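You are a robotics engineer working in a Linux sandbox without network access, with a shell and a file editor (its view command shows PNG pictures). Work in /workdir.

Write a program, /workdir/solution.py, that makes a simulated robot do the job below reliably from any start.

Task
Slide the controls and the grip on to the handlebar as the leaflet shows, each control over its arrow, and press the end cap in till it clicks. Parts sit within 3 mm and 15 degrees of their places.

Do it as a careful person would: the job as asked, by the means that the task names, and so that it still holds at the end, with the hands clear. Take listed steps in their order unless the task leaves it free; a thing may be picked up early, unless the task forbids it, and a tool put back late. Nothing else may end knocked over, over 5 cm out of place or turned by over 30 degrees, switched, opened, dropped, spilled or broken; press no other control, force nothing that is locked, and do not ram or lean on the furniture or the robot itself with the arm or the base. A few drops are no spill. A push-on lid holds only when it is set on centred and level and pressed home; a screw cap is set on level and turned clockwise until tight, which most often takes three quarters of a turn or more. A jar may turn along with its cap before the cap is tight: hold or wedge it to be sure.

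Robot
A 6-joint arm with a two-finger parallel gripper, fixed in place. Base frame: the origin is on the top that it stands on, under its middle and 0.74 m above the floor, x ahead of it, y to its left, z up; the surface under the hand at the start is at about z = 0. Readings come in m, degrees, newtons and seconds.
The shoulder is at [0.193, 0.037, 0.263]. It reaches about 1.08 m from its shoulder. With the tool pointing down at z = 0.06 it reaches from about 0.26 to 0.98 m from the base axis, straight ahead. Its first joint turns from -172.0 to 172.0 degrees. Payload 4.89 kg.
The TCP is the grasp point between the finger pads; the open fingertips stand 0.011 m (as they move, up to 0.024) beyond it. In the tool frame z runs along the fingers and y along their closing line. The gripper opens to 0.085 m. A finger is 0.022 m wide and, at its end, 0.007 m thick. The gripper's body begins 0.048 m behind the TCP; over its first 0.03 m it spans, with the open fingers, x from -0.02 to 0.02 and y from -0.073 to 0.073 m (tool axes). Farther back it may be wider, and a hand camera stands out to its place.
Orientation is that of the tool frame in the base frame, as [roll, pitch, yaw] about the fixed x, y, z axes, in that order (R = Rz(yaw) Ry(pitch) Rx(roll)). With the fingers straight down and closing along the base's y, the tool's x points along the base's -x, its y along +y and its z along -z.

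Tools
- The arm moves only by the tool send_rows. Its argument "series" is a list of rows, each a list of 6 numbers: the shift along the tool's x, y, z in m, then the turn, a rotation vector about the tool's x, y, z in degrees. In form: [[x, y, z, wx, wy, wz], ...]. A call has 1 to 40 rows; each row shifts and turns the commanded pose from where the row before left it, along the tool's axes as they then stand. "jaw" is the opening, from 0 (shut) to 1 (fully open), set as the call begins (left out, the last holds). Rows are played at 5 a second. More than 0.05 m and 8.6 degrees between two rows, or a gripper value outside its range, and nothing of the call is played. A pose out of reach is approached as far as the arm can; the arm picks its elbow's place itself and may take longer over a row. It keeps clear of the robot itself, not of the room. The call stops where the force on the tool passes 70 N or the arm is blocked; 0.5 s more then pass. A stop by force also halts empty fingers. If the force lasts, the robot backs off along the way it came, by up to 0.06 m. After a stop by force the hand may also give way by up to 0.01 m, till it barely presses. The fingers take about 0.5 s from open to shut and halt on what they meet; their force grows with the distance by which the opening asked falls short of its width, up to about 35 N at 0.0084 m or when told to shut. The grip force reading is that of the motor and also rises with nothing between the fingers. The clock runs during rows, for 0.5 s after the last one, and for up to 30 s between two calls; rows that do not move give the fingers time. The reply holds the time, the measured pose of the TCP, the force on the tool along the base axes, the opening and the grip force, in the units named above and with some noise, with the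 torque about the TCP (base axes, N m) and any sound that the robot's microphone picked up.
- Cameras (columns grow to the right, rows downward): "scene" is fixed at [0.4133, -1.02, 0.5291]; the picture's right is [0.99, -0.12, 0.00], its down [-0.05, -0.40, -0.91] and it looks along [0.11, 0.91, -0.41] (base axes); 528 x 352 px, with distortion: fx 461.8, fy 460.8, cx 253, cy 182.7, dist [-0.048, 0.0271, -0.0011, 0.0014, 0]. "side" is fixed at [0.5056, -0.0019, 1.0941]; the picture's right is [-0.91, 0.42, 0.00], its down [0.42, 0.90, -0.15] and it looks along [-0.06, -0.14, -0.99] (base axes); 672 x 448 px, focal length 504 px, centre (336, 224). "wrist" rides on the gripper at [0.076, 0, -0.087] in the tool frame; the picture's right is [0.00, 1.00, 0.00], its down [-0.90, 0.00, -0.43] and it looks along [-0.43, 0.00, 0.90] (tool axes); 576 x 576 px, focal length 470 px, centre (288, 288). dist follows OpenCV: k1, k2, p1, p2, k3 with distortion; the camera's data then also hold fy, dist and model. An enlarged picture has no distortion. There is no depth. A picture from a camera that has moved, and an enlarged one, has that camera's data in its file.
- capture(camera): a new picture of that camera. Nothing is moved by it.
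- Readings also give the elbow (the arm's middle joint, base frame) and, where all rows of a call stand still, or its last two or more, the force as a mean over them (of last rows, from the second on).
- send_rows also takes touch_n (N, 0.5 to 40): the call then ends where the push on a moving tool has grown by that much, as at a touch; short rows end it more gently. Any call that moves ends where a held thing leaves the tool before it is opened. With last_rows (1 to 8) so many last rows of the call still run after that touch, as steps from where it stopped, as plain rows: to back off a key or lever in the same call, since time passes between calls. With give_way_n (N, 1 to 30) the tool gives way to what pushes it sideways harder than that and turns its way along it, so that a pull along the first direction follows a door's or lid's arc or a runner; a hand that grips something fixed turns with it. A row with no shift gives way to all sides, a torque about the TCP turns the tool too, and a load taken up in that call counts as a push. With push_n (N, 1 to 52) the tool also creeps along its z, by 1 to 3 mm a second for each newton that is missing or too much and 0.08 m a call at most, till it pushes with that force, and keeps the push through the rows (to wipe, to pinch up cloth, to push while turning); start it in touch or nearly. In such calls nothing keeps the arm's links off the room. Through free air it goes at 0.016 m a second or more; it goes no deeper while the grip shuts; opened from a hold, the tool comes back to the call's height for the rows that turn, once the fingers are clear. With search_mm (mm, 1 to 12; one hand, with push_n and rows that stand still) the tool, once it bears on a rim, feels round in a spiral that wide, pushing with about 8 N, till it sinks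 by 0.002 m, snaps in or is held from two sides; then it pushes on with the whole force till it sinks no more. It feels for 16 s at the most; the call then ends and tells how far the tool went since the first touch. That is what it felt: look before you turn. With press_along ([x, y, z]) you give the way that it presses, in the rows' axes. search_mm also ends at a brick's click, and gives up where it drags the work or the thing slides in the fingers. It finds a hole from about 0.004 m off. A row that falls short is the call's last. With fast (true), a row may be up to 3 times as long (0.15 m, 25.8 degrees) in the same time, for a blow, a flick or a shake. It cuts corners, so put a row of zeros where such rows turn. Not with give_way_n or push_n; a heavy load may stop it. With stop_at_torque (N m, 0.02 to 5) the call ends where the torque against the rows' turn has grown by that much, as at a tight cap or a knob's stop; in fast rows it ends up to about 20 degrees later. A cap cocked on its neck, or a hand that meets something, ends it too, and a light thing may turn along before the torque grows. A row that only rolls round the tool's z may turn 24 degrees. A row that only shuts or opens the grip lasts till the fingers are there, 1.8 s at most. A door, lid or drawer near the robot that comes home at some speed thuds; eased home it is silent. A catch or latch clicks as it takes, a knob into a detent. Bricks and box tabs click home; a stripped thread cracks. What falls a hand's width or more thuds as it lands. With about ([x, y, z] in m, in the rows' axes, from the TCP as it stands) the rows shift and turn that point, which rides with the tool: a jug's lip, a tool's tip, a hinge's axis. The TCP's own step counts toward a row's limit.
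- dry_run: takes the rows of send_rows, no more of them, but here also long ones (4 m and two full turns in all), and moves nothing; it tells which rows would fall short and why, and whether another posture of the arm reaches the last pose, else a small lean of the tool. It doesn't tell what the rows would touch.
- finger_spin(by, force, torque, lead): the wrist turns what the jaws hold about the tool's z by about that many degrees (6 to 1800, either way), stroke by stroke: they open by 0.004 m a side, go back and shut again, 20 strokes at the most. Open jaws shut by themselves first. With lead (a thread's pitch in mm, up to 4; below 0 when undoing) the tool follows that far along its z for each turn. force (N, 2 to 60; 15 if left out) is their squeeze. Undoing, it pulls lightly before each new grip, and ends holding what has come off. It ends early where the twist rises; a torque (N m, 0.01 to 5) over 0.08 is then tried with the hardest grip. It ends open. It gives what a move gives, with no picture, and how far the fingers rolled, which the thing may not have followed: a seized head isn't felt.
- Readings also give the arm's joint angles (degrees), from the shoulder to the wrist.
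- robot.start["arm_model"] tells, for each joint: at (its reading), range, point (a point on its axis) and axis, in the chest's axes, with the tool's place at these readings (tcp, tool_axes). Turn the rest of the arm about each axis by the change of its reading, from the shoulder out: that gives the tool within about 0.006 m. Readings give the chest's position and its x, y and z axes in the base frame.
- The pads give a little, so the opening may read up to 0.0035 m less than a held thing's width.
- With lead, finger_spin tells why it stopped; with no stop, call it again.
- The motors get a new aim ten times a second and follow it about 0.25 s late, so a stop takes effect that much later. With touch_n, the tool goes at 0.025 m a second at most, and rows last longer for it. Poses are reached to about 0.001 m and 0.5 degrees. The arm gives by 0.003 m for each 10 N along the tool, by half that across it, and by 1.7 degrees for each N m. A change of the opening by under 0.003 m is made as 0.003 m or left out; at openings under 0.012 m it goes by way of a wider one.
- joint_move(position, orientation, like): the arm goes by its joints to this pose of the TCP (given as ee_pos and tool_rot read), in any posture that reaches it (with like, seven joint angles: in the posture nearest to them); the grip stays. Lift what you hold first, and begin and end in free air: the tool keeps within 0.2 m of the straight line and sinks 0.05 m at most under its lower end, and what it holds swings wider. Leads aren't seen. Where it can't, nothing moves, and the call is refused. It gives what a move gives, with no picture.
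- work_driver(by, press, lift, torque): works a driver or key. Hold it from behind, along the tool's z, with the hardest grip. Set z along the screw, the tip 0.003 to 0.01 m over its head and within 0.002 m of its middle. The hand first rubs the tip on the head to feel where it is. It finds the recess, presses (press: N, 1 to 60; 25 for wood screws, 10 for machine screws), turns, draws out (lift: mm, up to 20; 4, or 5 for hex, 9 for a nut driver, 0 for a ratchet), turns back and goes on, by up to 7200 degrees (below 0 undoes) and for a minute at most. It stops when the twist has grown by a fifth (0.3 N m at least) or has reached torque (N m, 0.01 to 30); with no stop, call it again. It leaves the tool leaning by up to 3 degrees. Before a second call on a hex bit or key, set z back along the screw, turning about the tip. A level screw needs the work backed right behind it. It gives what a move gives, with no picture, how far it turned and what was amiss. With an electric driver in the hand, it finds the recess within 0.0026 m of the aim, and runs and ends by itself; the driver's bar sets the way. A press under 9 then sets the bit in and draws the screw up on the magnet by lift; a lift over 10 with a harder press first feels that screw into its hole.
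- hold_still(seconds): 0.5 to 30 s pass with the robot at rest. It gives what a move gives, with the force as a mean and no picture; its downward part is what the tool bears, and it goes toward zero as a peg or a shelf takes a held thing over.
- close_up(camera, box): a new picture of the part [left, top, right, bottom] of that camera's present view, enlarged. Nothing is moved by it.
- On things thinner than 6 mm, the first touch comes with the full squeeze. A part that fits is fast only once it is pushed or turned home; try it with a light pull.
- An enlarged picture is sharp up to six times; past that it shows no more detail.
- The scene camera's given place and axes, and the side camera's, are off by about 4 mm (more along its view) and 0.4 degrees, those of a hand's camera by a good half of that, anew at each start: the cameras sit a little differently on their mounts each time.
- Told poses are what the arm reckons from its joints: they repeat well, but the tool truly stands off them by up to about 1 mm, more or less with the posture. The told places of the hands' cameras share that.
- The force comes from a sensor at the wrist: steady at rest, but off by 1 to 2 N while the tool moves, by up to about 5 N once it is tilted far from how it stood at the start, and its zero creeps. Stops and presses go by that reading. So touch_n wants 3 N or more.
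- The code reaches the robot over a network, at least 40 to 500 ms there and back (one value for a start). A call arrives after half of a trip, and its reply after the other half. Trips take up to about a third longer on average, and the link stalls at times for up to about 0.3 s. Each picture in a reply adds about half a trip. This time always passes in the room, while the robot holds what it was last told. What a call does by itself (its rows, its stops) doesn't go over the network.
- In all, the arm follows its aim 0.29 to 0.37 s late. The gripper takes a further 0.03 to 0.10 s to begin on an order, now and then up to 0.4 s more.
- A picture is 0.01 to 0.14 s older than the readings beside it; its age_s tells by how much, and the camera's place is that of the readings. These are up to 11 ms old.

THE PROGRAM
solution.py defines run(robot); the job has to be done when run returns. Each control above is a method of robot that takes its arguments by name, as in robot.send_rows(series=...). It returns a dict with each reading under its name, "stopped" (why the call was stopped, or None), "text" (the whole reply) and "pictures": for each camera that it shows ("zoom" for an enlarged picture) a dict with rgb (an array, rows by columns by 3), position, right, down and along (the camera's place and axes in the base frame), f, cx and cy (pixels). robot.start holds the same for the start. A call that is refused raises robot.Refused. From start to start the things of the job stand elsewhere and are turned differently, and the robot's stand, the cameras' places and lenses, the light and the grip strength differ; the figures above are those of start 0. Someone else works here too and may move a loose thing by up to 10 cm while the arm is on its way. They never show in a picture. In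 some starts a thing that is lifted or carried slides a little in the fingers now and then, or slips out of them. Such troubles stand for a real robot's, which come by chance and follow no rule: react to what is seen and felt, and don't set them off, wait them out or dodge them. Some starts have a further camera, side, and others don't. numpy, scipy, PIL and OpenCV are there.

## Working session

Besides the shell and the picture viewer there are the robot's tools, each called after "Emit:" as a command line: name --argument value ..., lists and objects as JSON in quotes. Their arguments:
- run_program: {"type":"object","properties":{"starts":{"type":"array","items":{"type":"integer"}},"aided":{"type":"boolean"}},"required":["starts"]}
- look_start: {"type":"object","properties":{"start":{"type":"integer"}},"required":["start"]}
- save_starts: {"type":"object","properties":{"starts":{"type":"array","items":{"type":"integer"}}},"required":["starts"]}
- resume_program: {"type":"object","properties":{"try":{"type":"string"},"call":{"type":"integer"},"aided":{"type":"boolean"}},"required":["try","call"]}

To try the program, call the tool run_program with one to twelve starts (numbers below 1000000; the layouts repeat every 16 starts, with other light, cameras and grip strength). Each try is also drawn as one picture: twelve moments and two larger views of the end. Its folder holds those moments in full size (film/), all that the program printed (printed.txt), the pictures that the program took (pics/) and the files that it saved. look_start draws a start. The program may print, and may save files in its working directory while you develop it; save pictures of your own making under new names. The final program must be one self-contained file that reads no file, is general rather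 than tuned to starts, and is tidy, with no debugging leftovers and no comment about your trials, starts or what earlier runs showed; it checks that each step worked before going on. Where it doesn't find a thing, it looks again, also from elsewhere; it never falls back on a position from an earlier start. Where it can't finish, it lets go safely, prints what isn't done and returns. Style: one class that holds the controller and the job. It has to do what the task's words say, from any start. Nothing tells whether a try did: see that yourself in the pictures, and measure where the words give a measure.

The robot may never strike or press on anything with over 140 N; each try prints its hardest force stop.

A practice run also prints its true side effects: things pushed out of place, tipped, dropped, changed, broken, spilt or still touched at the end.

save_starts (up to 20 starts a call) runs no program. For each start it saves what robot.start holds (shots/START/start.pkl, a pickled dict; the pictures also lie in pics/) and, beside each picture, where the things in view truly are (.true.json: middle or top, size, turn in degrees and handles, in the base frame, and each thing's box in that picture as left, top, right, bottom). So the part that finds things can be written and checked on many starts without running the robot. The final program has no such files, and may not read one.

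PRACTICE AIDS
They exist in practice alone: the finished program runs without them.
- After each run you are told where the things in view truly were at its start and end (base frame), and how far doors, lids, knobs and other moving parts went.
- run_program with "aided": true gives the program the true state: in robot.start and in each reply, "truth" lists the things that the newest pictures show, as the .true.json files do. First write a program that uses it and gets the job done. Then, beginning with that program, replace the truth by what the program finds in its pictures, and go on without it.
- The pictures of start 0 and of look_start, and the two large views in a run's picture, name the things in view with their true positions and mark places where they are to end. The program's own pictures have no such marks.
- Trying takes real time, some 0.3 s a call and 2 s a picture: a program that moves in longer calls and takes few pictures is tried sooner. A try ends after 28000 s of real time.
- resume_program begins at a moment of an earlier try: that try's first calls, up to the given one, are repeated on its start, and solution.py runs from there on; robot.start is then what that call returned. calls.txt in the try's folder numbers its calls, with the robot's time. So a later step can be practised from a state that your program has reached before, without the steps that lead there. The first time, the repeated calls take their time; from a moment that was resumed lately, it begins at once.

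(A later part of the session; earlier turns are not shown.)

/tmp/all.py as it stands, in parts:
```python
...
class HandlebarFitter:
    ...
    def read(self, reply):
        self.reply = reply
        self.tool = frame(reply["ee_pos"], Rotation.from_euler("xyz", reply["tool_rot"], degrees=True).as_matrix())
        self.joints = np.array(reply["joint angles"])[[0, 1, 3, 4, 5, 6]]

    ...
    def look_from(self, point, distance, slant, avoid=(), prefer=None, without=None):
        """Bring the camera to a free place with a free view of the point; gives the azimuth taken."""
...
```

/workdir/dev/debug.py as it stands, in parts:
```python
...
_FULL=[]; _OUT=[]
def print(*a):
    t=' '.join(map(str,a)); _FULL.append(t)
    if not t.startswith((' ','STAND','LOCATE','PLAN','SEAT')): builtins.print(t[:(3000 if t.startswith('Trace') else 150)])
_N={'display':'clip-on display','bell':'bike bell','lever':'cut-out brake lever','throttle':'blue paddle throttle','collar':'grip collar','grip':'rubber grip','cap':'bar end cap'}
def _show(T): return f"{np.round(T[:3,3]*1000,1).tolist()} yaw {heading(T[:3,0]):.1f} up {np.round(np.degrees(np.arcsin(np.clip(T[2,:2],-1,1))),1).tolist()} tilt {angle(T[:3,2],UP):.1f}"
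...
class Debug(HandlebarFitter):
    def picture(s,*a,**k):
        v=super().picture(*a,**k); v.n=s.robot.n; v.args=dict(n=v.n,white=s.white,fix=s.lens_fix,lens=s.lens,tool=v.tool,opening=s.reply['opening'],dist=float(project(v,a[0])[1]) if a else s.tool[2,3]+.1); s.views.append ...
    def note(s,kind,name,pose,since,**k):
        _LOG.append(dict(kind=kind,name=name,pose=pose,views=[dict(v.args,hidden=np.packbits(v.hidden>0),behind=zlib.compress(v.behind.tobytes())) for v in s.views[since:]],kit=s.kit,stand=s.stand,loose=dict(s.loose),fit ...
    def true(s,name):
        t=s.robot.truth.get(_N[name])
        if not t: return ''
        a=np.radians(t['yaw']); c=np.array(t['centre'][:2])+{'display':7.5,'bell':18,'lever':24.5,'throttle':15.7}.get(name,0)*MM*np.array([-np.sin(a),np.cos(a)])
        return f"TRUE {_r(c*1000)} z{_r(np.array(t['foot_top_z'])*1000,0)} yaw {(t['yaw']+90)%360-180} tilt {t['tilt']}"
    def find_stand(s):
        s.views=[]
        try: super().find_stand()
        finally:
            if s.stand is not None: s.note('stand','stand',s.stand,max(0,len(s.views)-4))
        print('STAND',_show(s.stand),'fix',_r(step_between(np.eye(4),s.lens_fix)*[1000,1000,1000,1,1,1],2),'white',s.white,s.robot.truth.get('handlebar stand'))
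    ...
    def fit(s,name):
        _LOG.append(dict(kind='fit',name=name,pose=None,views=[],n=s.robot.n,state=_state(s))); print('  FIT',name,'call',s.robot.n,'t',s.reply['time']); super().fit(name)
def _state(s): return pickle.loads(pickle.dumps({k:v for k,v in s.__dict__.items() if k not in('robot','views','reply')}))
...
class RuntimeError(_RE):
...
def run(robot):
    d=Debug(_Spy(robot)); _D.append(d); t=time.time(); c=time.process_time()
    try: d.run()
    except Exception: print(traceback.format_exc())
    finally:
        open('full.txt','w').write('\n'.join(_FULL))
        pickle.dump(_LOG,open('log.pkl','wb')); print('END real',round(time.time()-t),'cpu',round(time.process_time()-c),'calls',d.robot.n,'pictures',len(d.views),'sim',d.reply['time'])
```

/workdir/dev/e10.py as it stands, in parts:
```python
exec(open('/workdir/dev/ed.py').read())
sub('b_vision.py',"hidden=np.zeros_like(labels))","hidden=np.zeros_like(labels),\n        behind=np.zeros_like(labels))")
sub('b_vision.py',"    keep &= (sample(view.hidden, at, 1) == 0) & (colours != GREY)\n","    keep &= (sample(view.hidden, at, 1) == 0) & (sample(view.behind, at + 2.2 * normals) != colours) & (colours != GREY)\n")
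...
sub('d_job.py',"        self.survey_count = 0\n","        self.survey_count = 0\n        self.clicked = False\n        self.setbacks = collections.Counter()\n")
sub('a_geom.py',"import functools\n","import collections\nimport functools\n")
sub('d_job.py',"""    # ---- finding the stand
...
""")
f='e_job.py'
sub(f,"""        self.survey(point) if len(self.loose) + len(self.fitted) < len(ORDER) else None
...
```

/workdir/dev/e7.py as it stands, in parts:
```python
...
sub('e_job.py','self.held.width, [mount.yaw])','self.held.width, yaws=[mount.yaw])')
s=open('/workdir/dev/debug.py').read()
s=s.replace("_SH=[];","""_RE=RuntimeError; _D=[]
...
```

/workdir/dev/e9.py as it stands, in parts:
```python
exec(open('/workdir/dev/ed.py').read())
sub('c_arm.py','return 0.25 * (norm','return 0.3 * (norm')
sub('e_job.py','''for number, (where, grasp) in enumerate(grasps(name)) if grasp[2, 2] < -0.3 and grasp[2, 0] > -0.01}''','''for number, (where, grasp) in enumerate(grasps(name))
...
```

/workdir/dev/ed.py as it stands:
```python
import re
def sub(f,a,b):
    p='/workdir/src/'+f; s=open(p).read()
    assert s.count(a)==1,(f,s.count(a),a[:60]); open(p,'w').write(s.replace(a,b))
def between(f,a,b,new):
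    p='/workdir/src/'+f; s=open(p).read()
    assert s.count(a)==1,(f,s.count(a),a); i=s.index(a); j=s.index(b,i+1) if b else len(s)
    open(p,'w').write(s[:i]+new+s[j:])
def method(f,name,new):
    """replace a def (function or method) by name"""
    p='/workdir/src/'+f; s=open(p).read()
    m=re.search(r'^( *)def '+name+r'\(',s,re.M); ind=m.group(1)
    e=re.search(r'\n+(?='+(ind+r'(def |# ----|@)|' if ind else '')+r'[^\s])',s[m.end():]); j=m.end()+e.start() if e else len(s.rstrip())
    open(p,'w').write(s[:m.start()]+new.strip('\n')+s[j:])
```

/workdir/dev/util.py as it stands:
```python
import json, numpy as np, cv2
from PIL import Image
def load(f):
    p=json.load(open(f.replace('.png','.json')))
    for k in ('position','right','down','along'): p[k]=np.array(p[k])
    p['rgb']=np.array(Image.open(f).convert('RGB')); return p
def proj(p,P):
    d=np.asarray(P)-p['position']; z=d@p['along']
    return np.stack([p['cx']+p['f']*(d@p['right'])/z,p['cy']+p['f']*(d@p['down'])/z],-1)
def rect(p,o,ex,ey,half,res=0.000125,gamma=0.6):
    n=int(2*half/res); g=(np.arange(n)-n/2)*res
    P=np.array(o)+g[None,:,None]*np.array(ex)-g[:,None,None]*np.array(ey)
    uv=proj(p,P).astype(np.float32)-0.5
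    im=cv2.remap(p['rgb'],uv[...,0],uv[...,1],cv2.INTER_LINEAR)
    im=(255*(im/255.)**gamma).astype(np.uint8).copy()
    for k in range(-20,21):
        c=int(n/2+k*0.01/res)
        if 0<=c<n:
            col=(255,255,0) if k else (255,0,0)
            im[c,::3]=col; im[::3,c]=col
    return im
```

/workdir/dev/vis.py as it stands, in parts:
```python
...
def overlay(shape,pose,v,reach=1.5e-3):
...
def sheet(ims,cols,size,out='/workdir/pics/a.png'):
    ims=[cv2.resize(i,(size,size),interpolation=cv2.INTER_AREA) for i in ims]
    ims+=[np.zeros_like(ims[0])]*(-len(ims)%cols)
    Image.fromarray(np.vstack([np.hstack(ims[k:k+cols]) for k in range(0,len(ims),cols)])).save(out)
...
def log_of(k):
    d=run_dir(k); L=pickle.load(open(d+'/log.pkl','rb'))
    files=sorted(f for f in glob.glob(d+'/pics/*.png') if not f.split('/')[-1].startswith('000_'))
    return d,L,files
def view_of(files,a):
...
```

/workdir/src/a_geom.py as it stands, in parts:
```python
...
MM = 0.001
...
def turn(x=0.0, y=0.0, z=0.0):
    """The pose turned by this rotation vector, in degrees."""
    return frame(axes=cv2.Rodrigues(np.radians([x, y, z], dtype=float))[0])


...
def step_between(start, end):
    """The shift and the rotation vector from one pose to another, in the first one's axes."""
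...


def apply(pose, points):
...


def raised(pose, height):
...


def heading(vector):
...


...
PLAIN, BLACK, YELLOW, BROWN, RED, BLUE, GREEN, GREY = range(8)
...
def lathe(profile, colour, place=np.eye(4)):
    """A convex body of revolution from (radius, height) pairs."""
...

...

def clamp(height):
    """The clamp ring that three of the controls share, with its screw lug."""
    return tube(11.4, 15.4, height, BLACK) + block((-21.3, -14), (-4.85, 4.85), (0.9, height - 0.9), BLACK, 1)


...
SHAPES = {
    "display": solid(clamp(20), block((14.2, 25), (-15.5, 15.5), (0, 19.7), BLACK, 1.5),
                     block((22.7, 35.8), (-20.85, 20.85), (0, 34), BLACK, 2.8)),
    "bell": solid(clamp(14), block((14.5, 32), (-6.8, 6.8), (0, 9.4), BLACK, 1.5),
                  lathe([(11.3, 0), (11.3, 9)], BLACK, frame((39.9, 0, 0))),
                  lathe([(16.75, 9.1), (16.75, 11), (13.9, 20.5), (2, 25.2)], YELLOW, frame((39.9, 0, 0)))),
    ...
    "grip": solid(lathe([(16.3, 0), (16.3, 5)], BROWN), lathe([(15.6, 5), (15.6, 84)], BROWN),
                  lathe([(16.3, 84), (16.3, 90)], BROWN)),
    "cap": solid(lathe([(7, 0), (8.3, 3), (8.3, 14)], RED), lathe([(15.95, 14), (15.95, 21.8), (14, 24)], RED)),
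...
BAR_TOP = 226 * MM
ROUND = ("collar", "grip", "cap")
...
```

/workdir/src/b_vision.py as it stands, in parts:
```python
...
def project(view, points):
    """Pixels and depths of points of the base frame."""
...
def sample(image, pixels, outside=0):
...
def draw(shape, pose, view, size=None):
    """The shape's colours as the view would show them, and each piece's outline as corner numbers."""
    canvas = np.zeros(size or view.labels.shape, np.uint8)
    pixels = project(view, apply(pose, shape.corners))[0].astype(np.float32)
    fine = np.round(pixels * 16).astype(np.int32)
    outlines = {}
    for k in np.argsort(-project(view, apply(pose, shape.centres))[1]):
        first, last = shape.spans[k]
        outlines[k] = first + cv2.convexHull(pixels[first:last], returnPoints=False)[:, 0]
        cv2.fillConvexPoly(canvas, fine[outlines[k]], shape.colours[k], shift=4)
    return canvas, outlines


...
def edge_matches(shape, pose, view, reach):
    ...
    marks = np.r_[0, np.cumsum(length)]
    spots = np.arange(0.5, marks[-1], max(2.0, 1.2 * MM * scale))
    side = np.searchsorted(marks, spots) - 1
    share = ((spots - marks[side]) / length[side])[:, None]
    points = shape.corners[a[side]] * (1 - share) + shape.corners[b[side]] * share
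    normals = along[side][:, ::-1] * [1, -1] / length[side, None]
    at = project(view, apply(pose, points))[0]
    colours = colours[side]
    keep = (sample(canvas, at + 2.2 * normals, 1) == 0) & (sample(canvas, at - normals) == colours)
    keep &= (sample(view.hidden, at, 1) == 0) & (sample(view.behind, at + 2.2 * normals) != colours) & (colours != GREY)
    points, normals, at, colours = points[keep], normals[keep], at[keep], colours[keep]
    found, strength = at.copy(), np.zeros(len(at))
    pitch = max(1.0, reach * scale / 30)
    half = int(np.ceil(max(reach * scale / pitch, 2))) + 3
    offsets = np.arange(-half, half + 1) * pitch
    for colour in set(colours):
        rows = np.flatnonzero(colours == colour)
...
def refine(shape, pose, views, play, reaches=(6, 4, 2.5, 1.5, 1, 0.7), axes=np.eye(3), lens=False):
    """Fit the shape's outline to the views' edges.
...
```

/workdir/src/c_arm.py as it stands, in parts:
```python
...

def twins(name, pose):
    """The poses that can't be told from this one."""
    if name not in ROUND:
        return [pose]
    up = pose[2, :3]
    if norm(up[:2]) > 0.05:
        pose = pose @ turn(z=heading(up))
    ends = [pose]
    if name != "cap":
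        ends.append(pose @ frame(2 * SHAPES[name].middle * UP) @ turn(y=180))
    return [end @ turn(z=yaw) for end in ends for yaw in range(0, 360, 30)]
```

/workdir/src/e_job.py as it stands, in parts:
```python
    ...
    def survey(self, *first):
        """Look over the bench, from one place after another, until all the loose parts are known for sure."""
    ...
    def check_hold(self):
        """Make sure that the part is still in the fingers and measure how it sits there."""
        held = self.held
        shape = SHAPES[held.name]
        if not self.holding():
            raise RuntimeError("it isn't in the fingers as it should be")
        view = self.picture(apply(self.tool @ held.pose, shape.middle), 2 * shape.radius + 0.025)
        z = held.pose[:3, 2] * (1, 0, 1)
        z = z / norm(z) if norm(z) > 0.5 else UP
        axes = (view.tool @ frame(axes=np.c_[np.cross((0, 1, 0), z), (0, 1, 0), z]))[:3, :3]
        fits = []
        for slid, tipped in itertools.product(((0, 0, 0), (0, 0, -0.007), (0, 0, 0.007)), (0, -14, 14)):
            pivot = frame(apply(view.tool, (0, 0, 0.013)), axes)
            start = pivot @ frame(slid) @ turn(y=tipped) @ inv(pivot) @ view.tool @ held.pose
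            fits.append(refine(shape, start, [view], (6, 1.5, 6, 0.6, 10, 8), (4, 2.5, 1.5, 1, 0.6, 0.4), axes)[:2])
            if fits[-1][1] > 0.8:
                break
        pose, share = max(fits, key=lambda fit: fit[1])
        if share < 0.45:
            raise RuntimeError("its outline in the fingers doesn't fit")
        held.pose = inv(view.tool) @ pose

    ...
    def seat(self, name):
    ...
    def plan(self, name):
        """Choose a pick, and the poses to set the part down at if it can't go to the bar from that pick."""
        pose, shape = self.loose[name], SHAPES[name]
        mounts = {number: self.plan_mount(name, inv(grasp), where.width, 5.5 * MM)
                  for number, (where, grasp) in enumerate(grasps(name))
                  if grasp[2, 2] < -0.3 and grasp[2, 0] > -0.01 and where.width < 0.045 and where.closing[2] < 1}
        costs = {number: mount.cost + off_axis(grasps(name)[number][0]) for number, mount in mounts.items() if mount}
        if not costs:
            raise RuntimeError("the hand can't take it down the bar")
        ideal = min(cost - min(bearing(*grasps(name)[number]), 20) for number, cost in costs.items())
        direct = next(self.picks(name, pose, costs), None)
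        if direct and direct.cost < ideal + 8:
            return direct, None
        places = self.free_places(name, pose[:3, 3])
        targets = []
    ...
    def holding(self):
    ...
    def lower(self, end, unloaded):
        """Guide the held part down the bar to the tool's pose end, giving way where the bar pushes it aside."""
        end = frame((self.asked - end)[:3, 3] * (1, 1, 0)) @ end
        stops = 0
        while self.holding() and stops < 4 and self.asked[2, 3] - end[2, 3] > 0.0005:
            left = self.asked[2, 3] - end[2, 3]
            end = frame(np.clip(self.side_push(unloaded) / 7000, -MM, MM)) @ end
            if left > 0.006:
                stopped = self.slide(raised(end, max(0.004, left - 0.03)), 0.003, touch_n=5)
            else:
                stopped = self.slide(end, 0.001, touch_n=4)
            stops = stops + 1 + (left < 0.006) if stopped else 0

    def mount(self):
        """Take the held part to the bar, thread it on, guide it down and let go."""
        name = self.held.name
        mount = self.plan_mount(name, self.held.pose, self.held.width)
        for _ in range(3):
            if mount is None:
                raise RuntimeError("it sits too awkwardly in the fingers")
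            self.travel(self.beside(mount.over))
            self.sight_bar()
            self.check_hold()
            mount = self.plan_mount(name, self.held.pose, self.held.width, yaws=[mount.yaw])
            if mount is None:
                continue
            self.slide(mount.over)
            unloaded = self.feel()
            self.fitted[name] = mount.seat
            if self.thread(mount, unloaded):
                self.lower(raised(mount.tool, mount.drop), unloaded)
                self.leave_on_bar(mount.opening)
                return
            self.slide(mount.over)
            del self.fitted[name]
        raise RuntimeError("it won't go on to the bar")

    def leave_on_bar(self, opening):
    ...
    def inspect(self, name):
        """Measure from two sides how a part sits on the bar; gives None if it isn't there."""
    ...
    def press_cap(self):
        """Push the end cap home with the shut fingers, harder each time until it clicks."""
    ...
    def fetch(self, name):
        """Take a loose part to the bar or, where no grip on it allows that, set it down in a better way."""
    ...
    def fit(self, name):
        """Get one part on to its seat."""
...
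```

View /workdir/pics/a.png

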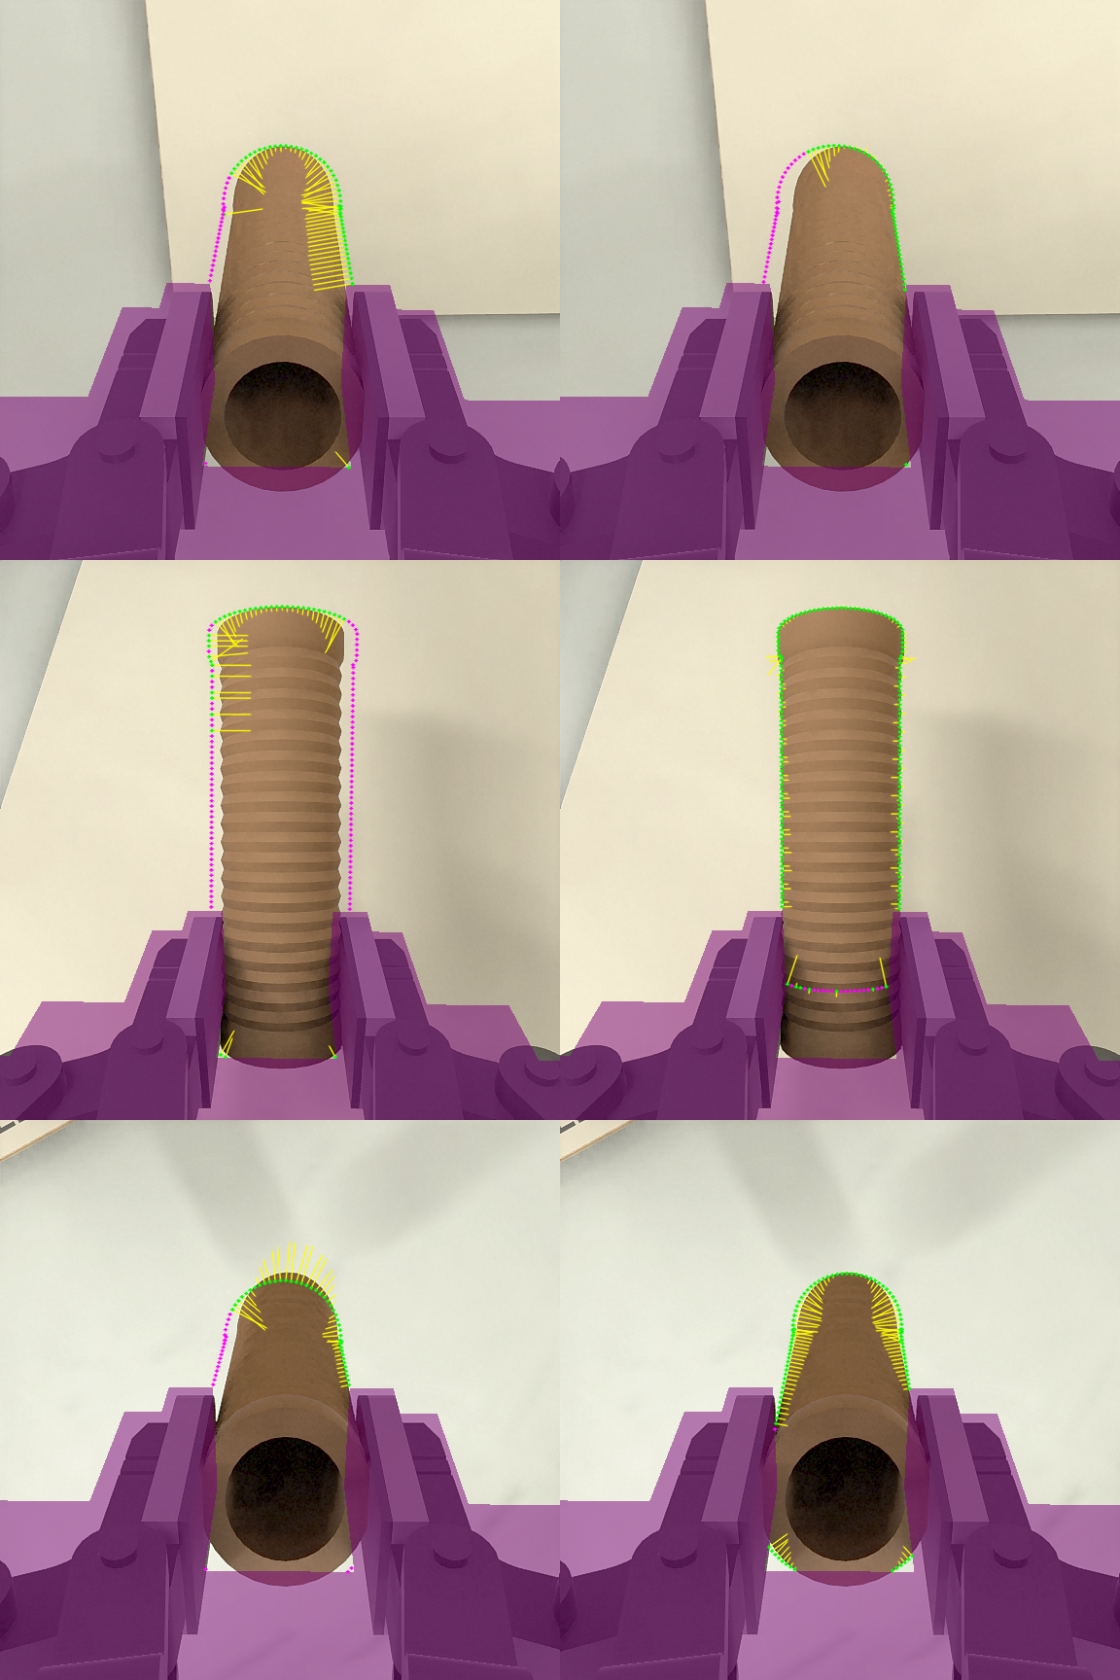

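```bash
cd /workdir; cat > dev/e11.py <<'E'
exec(open('/workdir/dev/ed.py').read())
sub('a_geom.py',"""                  lathe([(16.3, 84), (16.3, 90)], BROWN)),""","""                  lathe([(16.3, 84), (16.3, 90)], BROWN),
                  lathe([(11.4, -0.02), (11.4, 0)], BLACK), lathe([(11.4, 90), (11.4, 90.02)], BLACK)),""")
sub('b_vision.py',"keep = (sample(canvas, at + 2.2 * normals, 1) == 0) & (sample(canvas, at - normals) == colours)",
"outside = sample(canvas, at + 2.2 * normals, GREY)\n    keep = (outside != colours) & (outside != GREY) & (sample(canvas, at - normals) == colours)")
E
cp -r src /tmp/src_before_e11; python3 dev/e11.py
cat > dev/t17.py <<'E'
exec(open('/workdir/dev/vis.py').read())
ims=[]
for run in ('019_start3','019_start1','019_start5'):
  d,L,files=log_of('/workdir/runs/'+run)
  for i,e in enumerate(L):
    if e['kind']=='hold' and e['name']=='grip' and L[i-1]['kind']=='near':
      v=view_of(files,e['views'][0]); o=e['views'][0]['opening']; out=[]
      for w in (31.2,32,32.6):
        sh=SimpleNamespace(**{**vars(SHAPES['grip']),'corners':SHAPES['grip'].corners*(1,o/w/MM,1)})
        p,s,_=refine(sh,e['before'],[v],(6,1.5,6,.6,10,.1),(4,2.5,1.5,1,.6,.4),e['before'][:3,:3]); out.append(f"{s:.2f} {np.round(step_between(e['before'],p)*[1e3,1e3,1e3,1,1,1],1)[[0,1,2,4]]}")
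        if w==32: ims.append(overlay(sh,p,v))
      print(run,i,o,*out)
sheet(ims[:12],4,420)
E
python3 dev/t17.py
```

```text
019_start3 62 0.0273 0.97 [ 1.2  0.3 -1.6  0.2] 0.98 [ 0.3  0.3  0.1 -0.1] 0.95 [-0.2  0.3  1.1 -0.3]
019_start3 70 0.0273 0.68 [ 4.5 -0.5 -1.8  0.6] 0.74 [ 1.  -0.5 -0.1 -0.4] 0.79 [-1.  -0.5  0.4  0.7]
019_start3 74 0.0273 0.95 [-1.6  1.2 -0.9 -0.1] 0.94 [-2.2  1.2  0.5 -0.3] 0.92 [-2.6  1.2  1.2 -0.3]
019_start1 52 0.028 0.92 [ 1.5  1.6 -1.  -0. ] 0.94 [ 0.5  1.6  0.2 -0.1] 0.94 [ 0.1  1.6  1.  -0.2]
019_start1 61 0.0276 0.09 [ 0.1  1.5  1.2 -0.5] 0.08 [ 0.9  1.1  1.2 -1. ] 0.09 [ 1.5  1.1  0.8 -1.5]
019_start1 66 0.028 0.96 [-0.   1.1 -0.6 -0.1] 0.95 [-0.8  1.   0.5 -0.1] 0.96 [-1.1  1.   1.3 -0.2]
019_start1 76 0.028 0.90 [-1.6  1.7  1.7  0.5] 0.89 [-1.4  1.6  2.3  0.4] 0.90 [ 0.6  1.6  2.8 -0.8]
019_start1 87 0.028 0.92 [ 1.2  1.3 -0.5 -0.1] 0.94 [ 0.7  1.3  0.8 -0.2] 0.94 [ 0.5  1.3  1.6 -0.2]
019_start1 96 0.0276 0.96 [-4.   1.1  1.5  1. ] 0.96 [-1.1  1.2  2.8  0.1] 0.96 [ 0.9  1.3  3.8 -0.6]
019_start1 101 0.0284 0.69 [-1.6  1.  -0.6 -0.1] 0.69 [-1.8  1.   0.4 -0.2] 0.66 [-2.   1.   1.2 -0.3]
019_start1 109 0.0276 0.93 [ 1.7  1.8 -4.2  2. ] 0.92 [ 0.4  1.9 -0.9  1.3] 0.94 [-1.3  1.8  3.1  2.3]
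019_start1 118 0.0276 0.73 [-4.9  1.7  0.4  2.6] 0.80 [-1.7  1.9  1.7  1.5] 0.78 [0.7 1.9 2.7 0.6]
019_start5 57 0.0281 0.83 [-1.8  1.2 -1.5  0.8] 0.96 [-1.1  1.2  0.2  0.7] 0.88 [-0.4  1.2  1.1  0.4]
019_start5 62 0.0284 0.83 [ 0.9  1.2 -2.2 -0.2] 0.90 [-0.2  1.2  0.7 -0.8] 0.84 [-1.2  1.2  3.4 -1.3]
019_start5 70 0.0281 0.73 [-5.7  0.6  2.1  3.3] 0.75 [-1.8  1.   3.7  1.9] 0.79 [0.6 1.1 4.8 1. ]
```

View /workdir/pics/a.png

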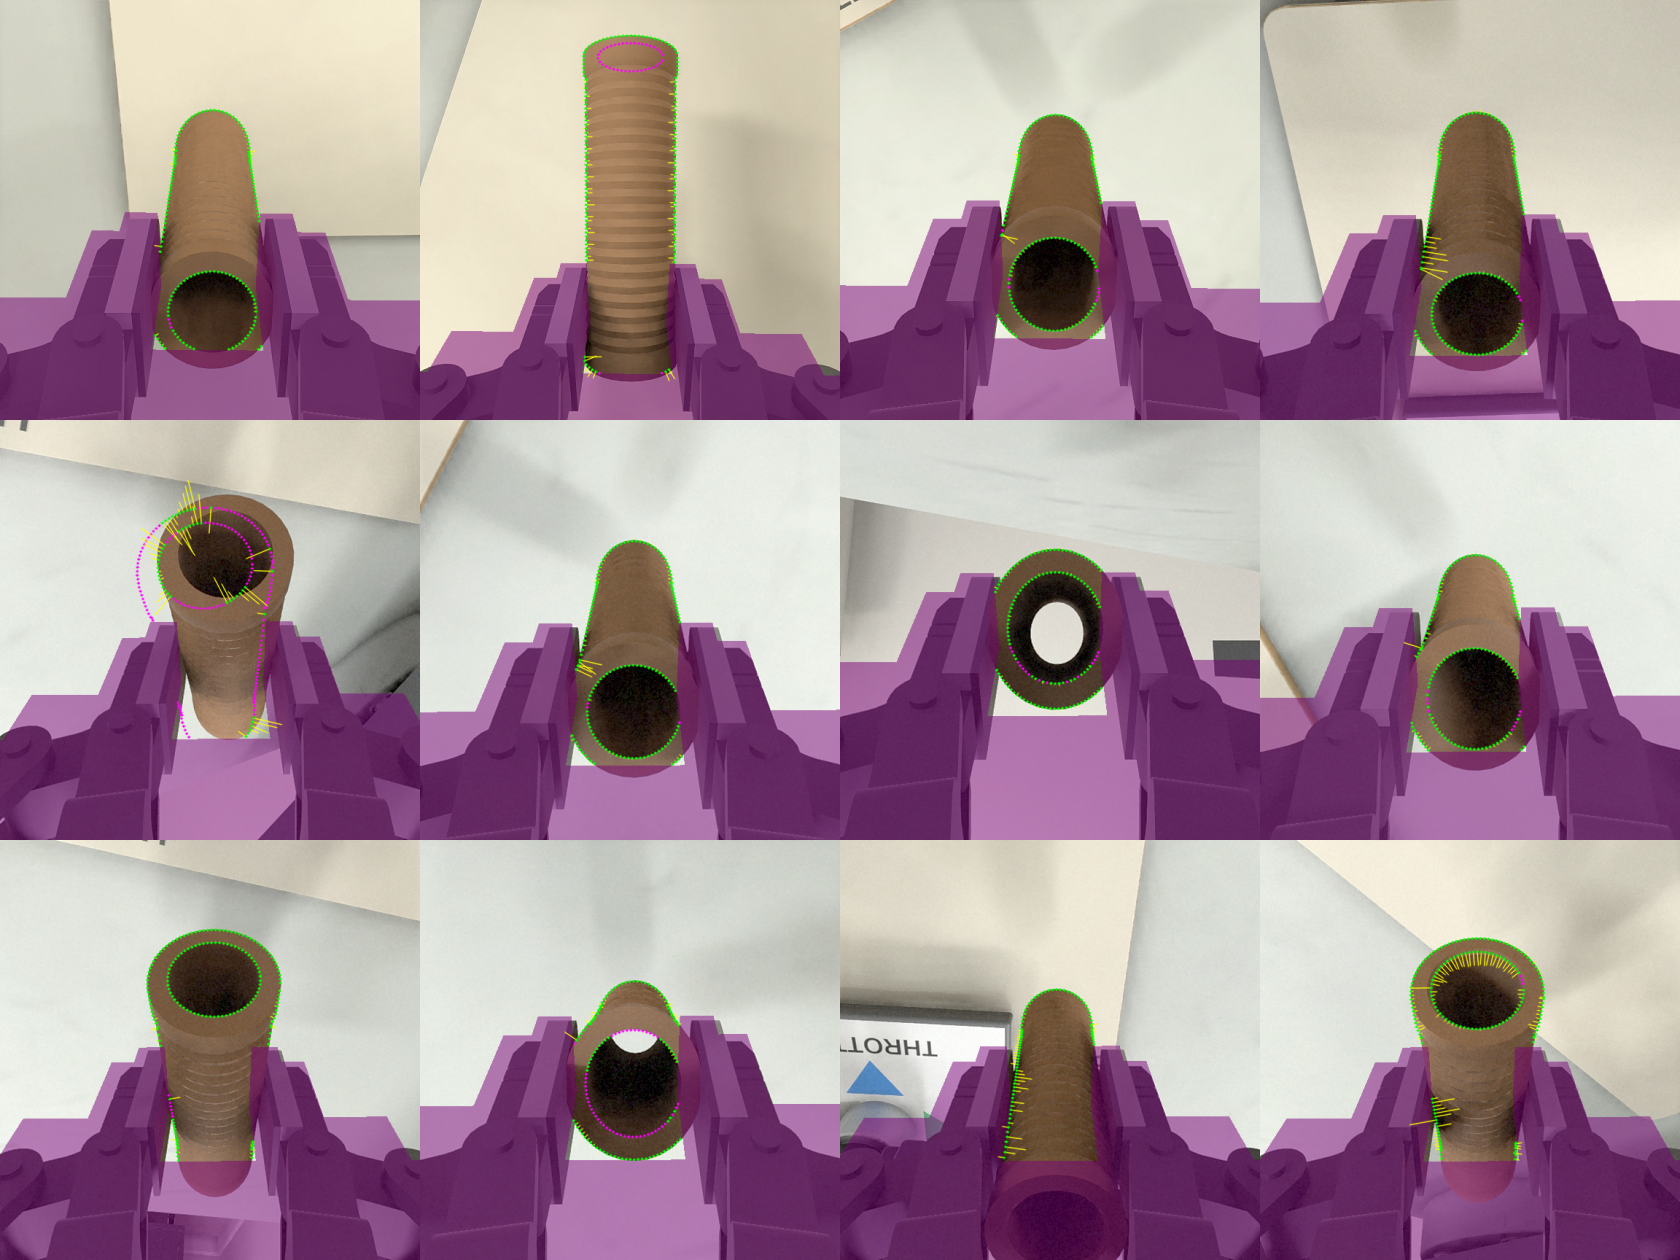

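```bash
cd /workdir; cat > dev/e12.py <<'E'
exec(open('/workdir/dev/ed.py').read())
sub('b_vision.py',"np.argsort(-project(view, apply(pose, shape.centres))[1])","np.argsort(-norm(apply(pose, shape.centres) - view.pose[:3, 3], axis=1))")
sub('a_geom.py',"def clamp(height):",'''def squashed(shape, share):
    """The shape as it looks when it is pressed to this share of its width along y."""
    return SimpleNamespace(**{**vars(shape), "corners": shape.corners * (1, share, 1)})


def clamp(height):''')
f='e_job.py'
sub(f,"""        held = self.held
        shape = SHAPES[held.name]
        if not self.holding():
            raise RuntimeError("it isn't in the fingers as it should be")
""","""        if not self.holding():
            raise RuntimeError("it isn't in the fingers as it should be")
        held, soft = self.held, self.held.name == "grip"
        shape = squashed(SHAPES[held.name], self.reply["opening"] / 0.032 if soft else 1)
        play = (6, 1.5, 6, 4 if soft else 0.6, 10, 4 if soft else 8)
""")
sub(f,"[view], (6, 1.5, 6, 0.6, 10, 8), (4,","[view], play, (4,")
sub(f,"""            fits.append(refine(shape, start, [view], play, (4, 2.5, 1.5, 1, 0.6, 0.4), axes)[:2])
            if fits[-1][1] > 0.8:
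                break
        pose, share = max(fits, key=lambda fit: fit[1])
        if share < 0.45:
            raise RuntimeError("its outline in the fingers doesn't fit")
""","""            fits.append(refine(shape, start, [view], play, (4, 2.5, 1.5, 1, 0.6, 0.4), axes)[:2])
            if fits[-1][1] > 0.8:
                break
        pose, share = max(fits, key=lambda fit: fit[1])
        if share < 0.45:
            raise RuntimeError("its outline in the fingers doesn't fit")
        if held.name in ROUND:
            pose = pose @ turn(z=heading((inv(pose) @ view.tool)[:3, 1]) - 90 * np.sign(held.pose[1, 1]))
""")
sub(f,"""                  if grasp[2, 2] < -0.3 and grasp[2, 0] > -0.01 and where.width < 0.045 and where.closing[2] < 1}
""","""                  if fit_for_bar(name, where, grasp)}
""")
sub('c_arm.py',"def twins(name, pose):",'''def fit_for_bar(name, where, grasp):
    """Whether a grasp keeps the camera on top and in sight of the end that goes on to the bar."""
    if name == "grip":
        return grasp[2, 2] < -0.96 and where.centre[2] > 0.06
    return grasp[2, 2] < -0.3 and grasp[2, 0] > -0.01 and where.width < 0.045 and where.closing[2] < 1


def twins(name, pose):''')
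sub(f,'''giving way where the bar pushes it aside."""''','''giving way where the bar pushes it aside."""''')
sub(f,"""                self.lower(raised(mount.tool, mount.drop), unloaded)
                self.leave_on_bar(mount.opening)
                return
""","""                self.lower(raised(mount.tool, mount.drop), unloaded)
                depth = BAR_TOP - (self.tool @ self.held.pose)[2, 3]
                if not self.holding() or depth > min(0.03, (BAR_TOP - mount.seat[2, 3]) / 2):
                    self.leave_on_bar(mount.opening)
                    return
""")
s=open('/workdir/dev/debug.py').read()
s=s.replace("s.views.append(v); return v","s.views.append(v)\n        if len(s.views)>6: s.views[-7]=None\n        return v")
s=s.replace("t=' '.join(map(str,a)); _FULL.append(t)","t=' '.join(map(str,a))\n    with open('full.txt','a') as f: f.write(t+'\\n')")
s=s.replace("        open('full.txt','w').write('\\n'.join(_FULL))\n","")
s=s.replace("s.reply['time']); super().fit(name)","s.reply['time']); pickle.dump(_LOG,open('log.pkl','wb')); super().fit(name)")
open('/workdir/dev/debug.py','w').write(s)
E
python3 dev/e12.py
cat > dev/c2.py <<'E'
def _run(s):
    s.find_stand(); s.survey()
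    s.fetch('grip'); s.look_from(apply(s.stand,(0,0,.15)),.3,55); s.picture(); print('  AFTER',s.true('grip'))
    s.fitted['grip']=s.seat('grip')
    s.fetch('cap'); s.fitted['cap']=s.inspect('cap'); s.press_cap(); s.inspect('cap')
Debug.run=_run
E
bash dev/build.sh dev/c2.py
```

```text
1629 solution.py
```

Emit:
run_program --starts '[0,3]' --aided true

```text
start 0: the program ran to its end; ended at 140 s after 93 calls; force stops 0; side effects: cockpit grip is still touched; picture: runs/020_start0/film.png
truly, at the start (base frame, m): clip-on display middle [0.342, -0.015, 0.026], turned 90.0 degrees; bike bell middle [0.594, -0.356, 0.022], turned -163.0 degrees; cut-out brake lever middle [0.416, 0.06, 0.073], turned 102.0 degrees; blue paddle throttle middle [0.701, -0.386, 0.02], turned -98.0 degrees; grip collar middle [0.722, -0.07, 0.005], turned -52.0 degrees; rubber grip middle [0.828, -0.302, 0.054], turned -123.0 degrees; bar end cap middle [0.648, -0.233, 0.021], turned 125.0 degrees
truly, at the end (base frame, m): clip-on display middle [0.342, -0.015, 0.026], turned 90.0 degrees; bike bell middle [0.594, -0.356, 0.022], turned -163.0 degrees; cut-out brake lever middle [0.416, 0.06, 0.073], turned 102.0 degrees; blue paddle throttle middle [0.701, -0.386, 0.02], turned -98.0 degrees; grip collar middle [0.722, -0.07, 0.005], turned -52.0 degrees; rubber grip middle [0.562, -0.161, 0.29], turned -172.0 degrees; bar end cap middle [0.648, -0.233, 0.021], turned 125.0 degrees; handlebar stand middle [0.562, -0.159, 0.118], turned -45.0 degrees; handlebar kit board middle [0.555, -0.166, 0.005], turned -45.0 degrees
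Traceback (most recent call last):
  File "solution.py", line 1620, in run
    try: d.run()
         ~~~~~^^
  File "solution.py", line 1626, in _run
    s.fetch('grip'); s.look_from(apply(s.stand,(0,0,.15)),.3,55); s.picture(); print('  AFTER',s.true('grip'))
    ~~~~~~~^^^^^^^^
  File "solution.py", line 1478, in fetch
    self.mount()
    ~~~~~~~~~~^^
  File "solution.py", line 1407, in mount
    raise RuntimeError("it won't go on to the bar")
<run_path>.RuntimeError: it won't go on to the bar

END real 195 cpu 5 calls 93 pictures 19 sim 140.3

start 3: the program ran to its end; ended at 170 s after 101 calls; force stops 0; side effects: cockpit grip is still touched; picture: runs/020_start3/film.png
truly, at the start (base frame, m): clip-on display middle [0.301, -0.313, 0.026], turned 71.0 degrees; bike bell middle [0.177, -0.305, 0.013], turned 175.0 degrees; cut-out brake lever middle [0.325, -0.207, 0.073], turned -165.0 degrees; blue paddle throttle middle [0.25, -0.691, 0.02], turned 72.0 degrees; grip collar middle [0.336, -0.599, 0.014], turned -137.0 degrees; rubber grip middle [0.374, -0.727, 0.054], turned -38.0 degrees; bar end cap middle [0.442, -0.56, 0.021], turned 108.0 degrees; handlebar stand middle [0.335, -0.46, 0.118], turned -90.0 degrees; handlebar kit board middle [0.325, -0.46, 0.005], turned -90.0 degrees
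truly, at the end (base frame, m): clip-on display middle [0.301, -0.313, 0.026], turned 71.0 degrees; bike bell middle [0.177, -0.305, 0.013], turned 175.0 degrees; cut-out brake lever middle [0.325, -0.207, 0.073], turned -165.0 degrees; blue paddle throttle middle [0.25, -0.691, 0.02], turned 72.0 degrees; grip collar middle [0.336, -0.599, 0.014], turned -137.0 degrees; rubber grip middle [0.333, -0.46, 0.29], turned -96.0 degrees; bar end cap middle [0.442, -0.56, 0.021], turned 108.0 degrees; handlebar stand middle [0.335, -0.46, 0.118], turned -90.0 degrees; handlebar kit board middle [0.325, -0.46, 0.005], turned -90.0 degrees
Traceback (most recent call last):
  File "solution.py", line 1620, in run
    try: d.run()
         ~~~~~^^
  File "solution.py", line 1626, in _run
    s.fetch('grip'); s.look_from(apply(s.stand,(0,0,.15)),.3,55); s.picture(); print('  AFTER',s.true('grip'))
    ~~~~~~~^^^^^^^^
  File "solution.py", line 1478, in fetch
    self.mount()
    ~~~~~~~~~~^^
  File "solution.py", line 1407, in mount
    raise RuntimeError("it won't go on to the bar")
<run_path>.RuntimeError: it won't go on to the bar

END real 240 cpu 5 calls 101 pictures 19 sim 170.1
```

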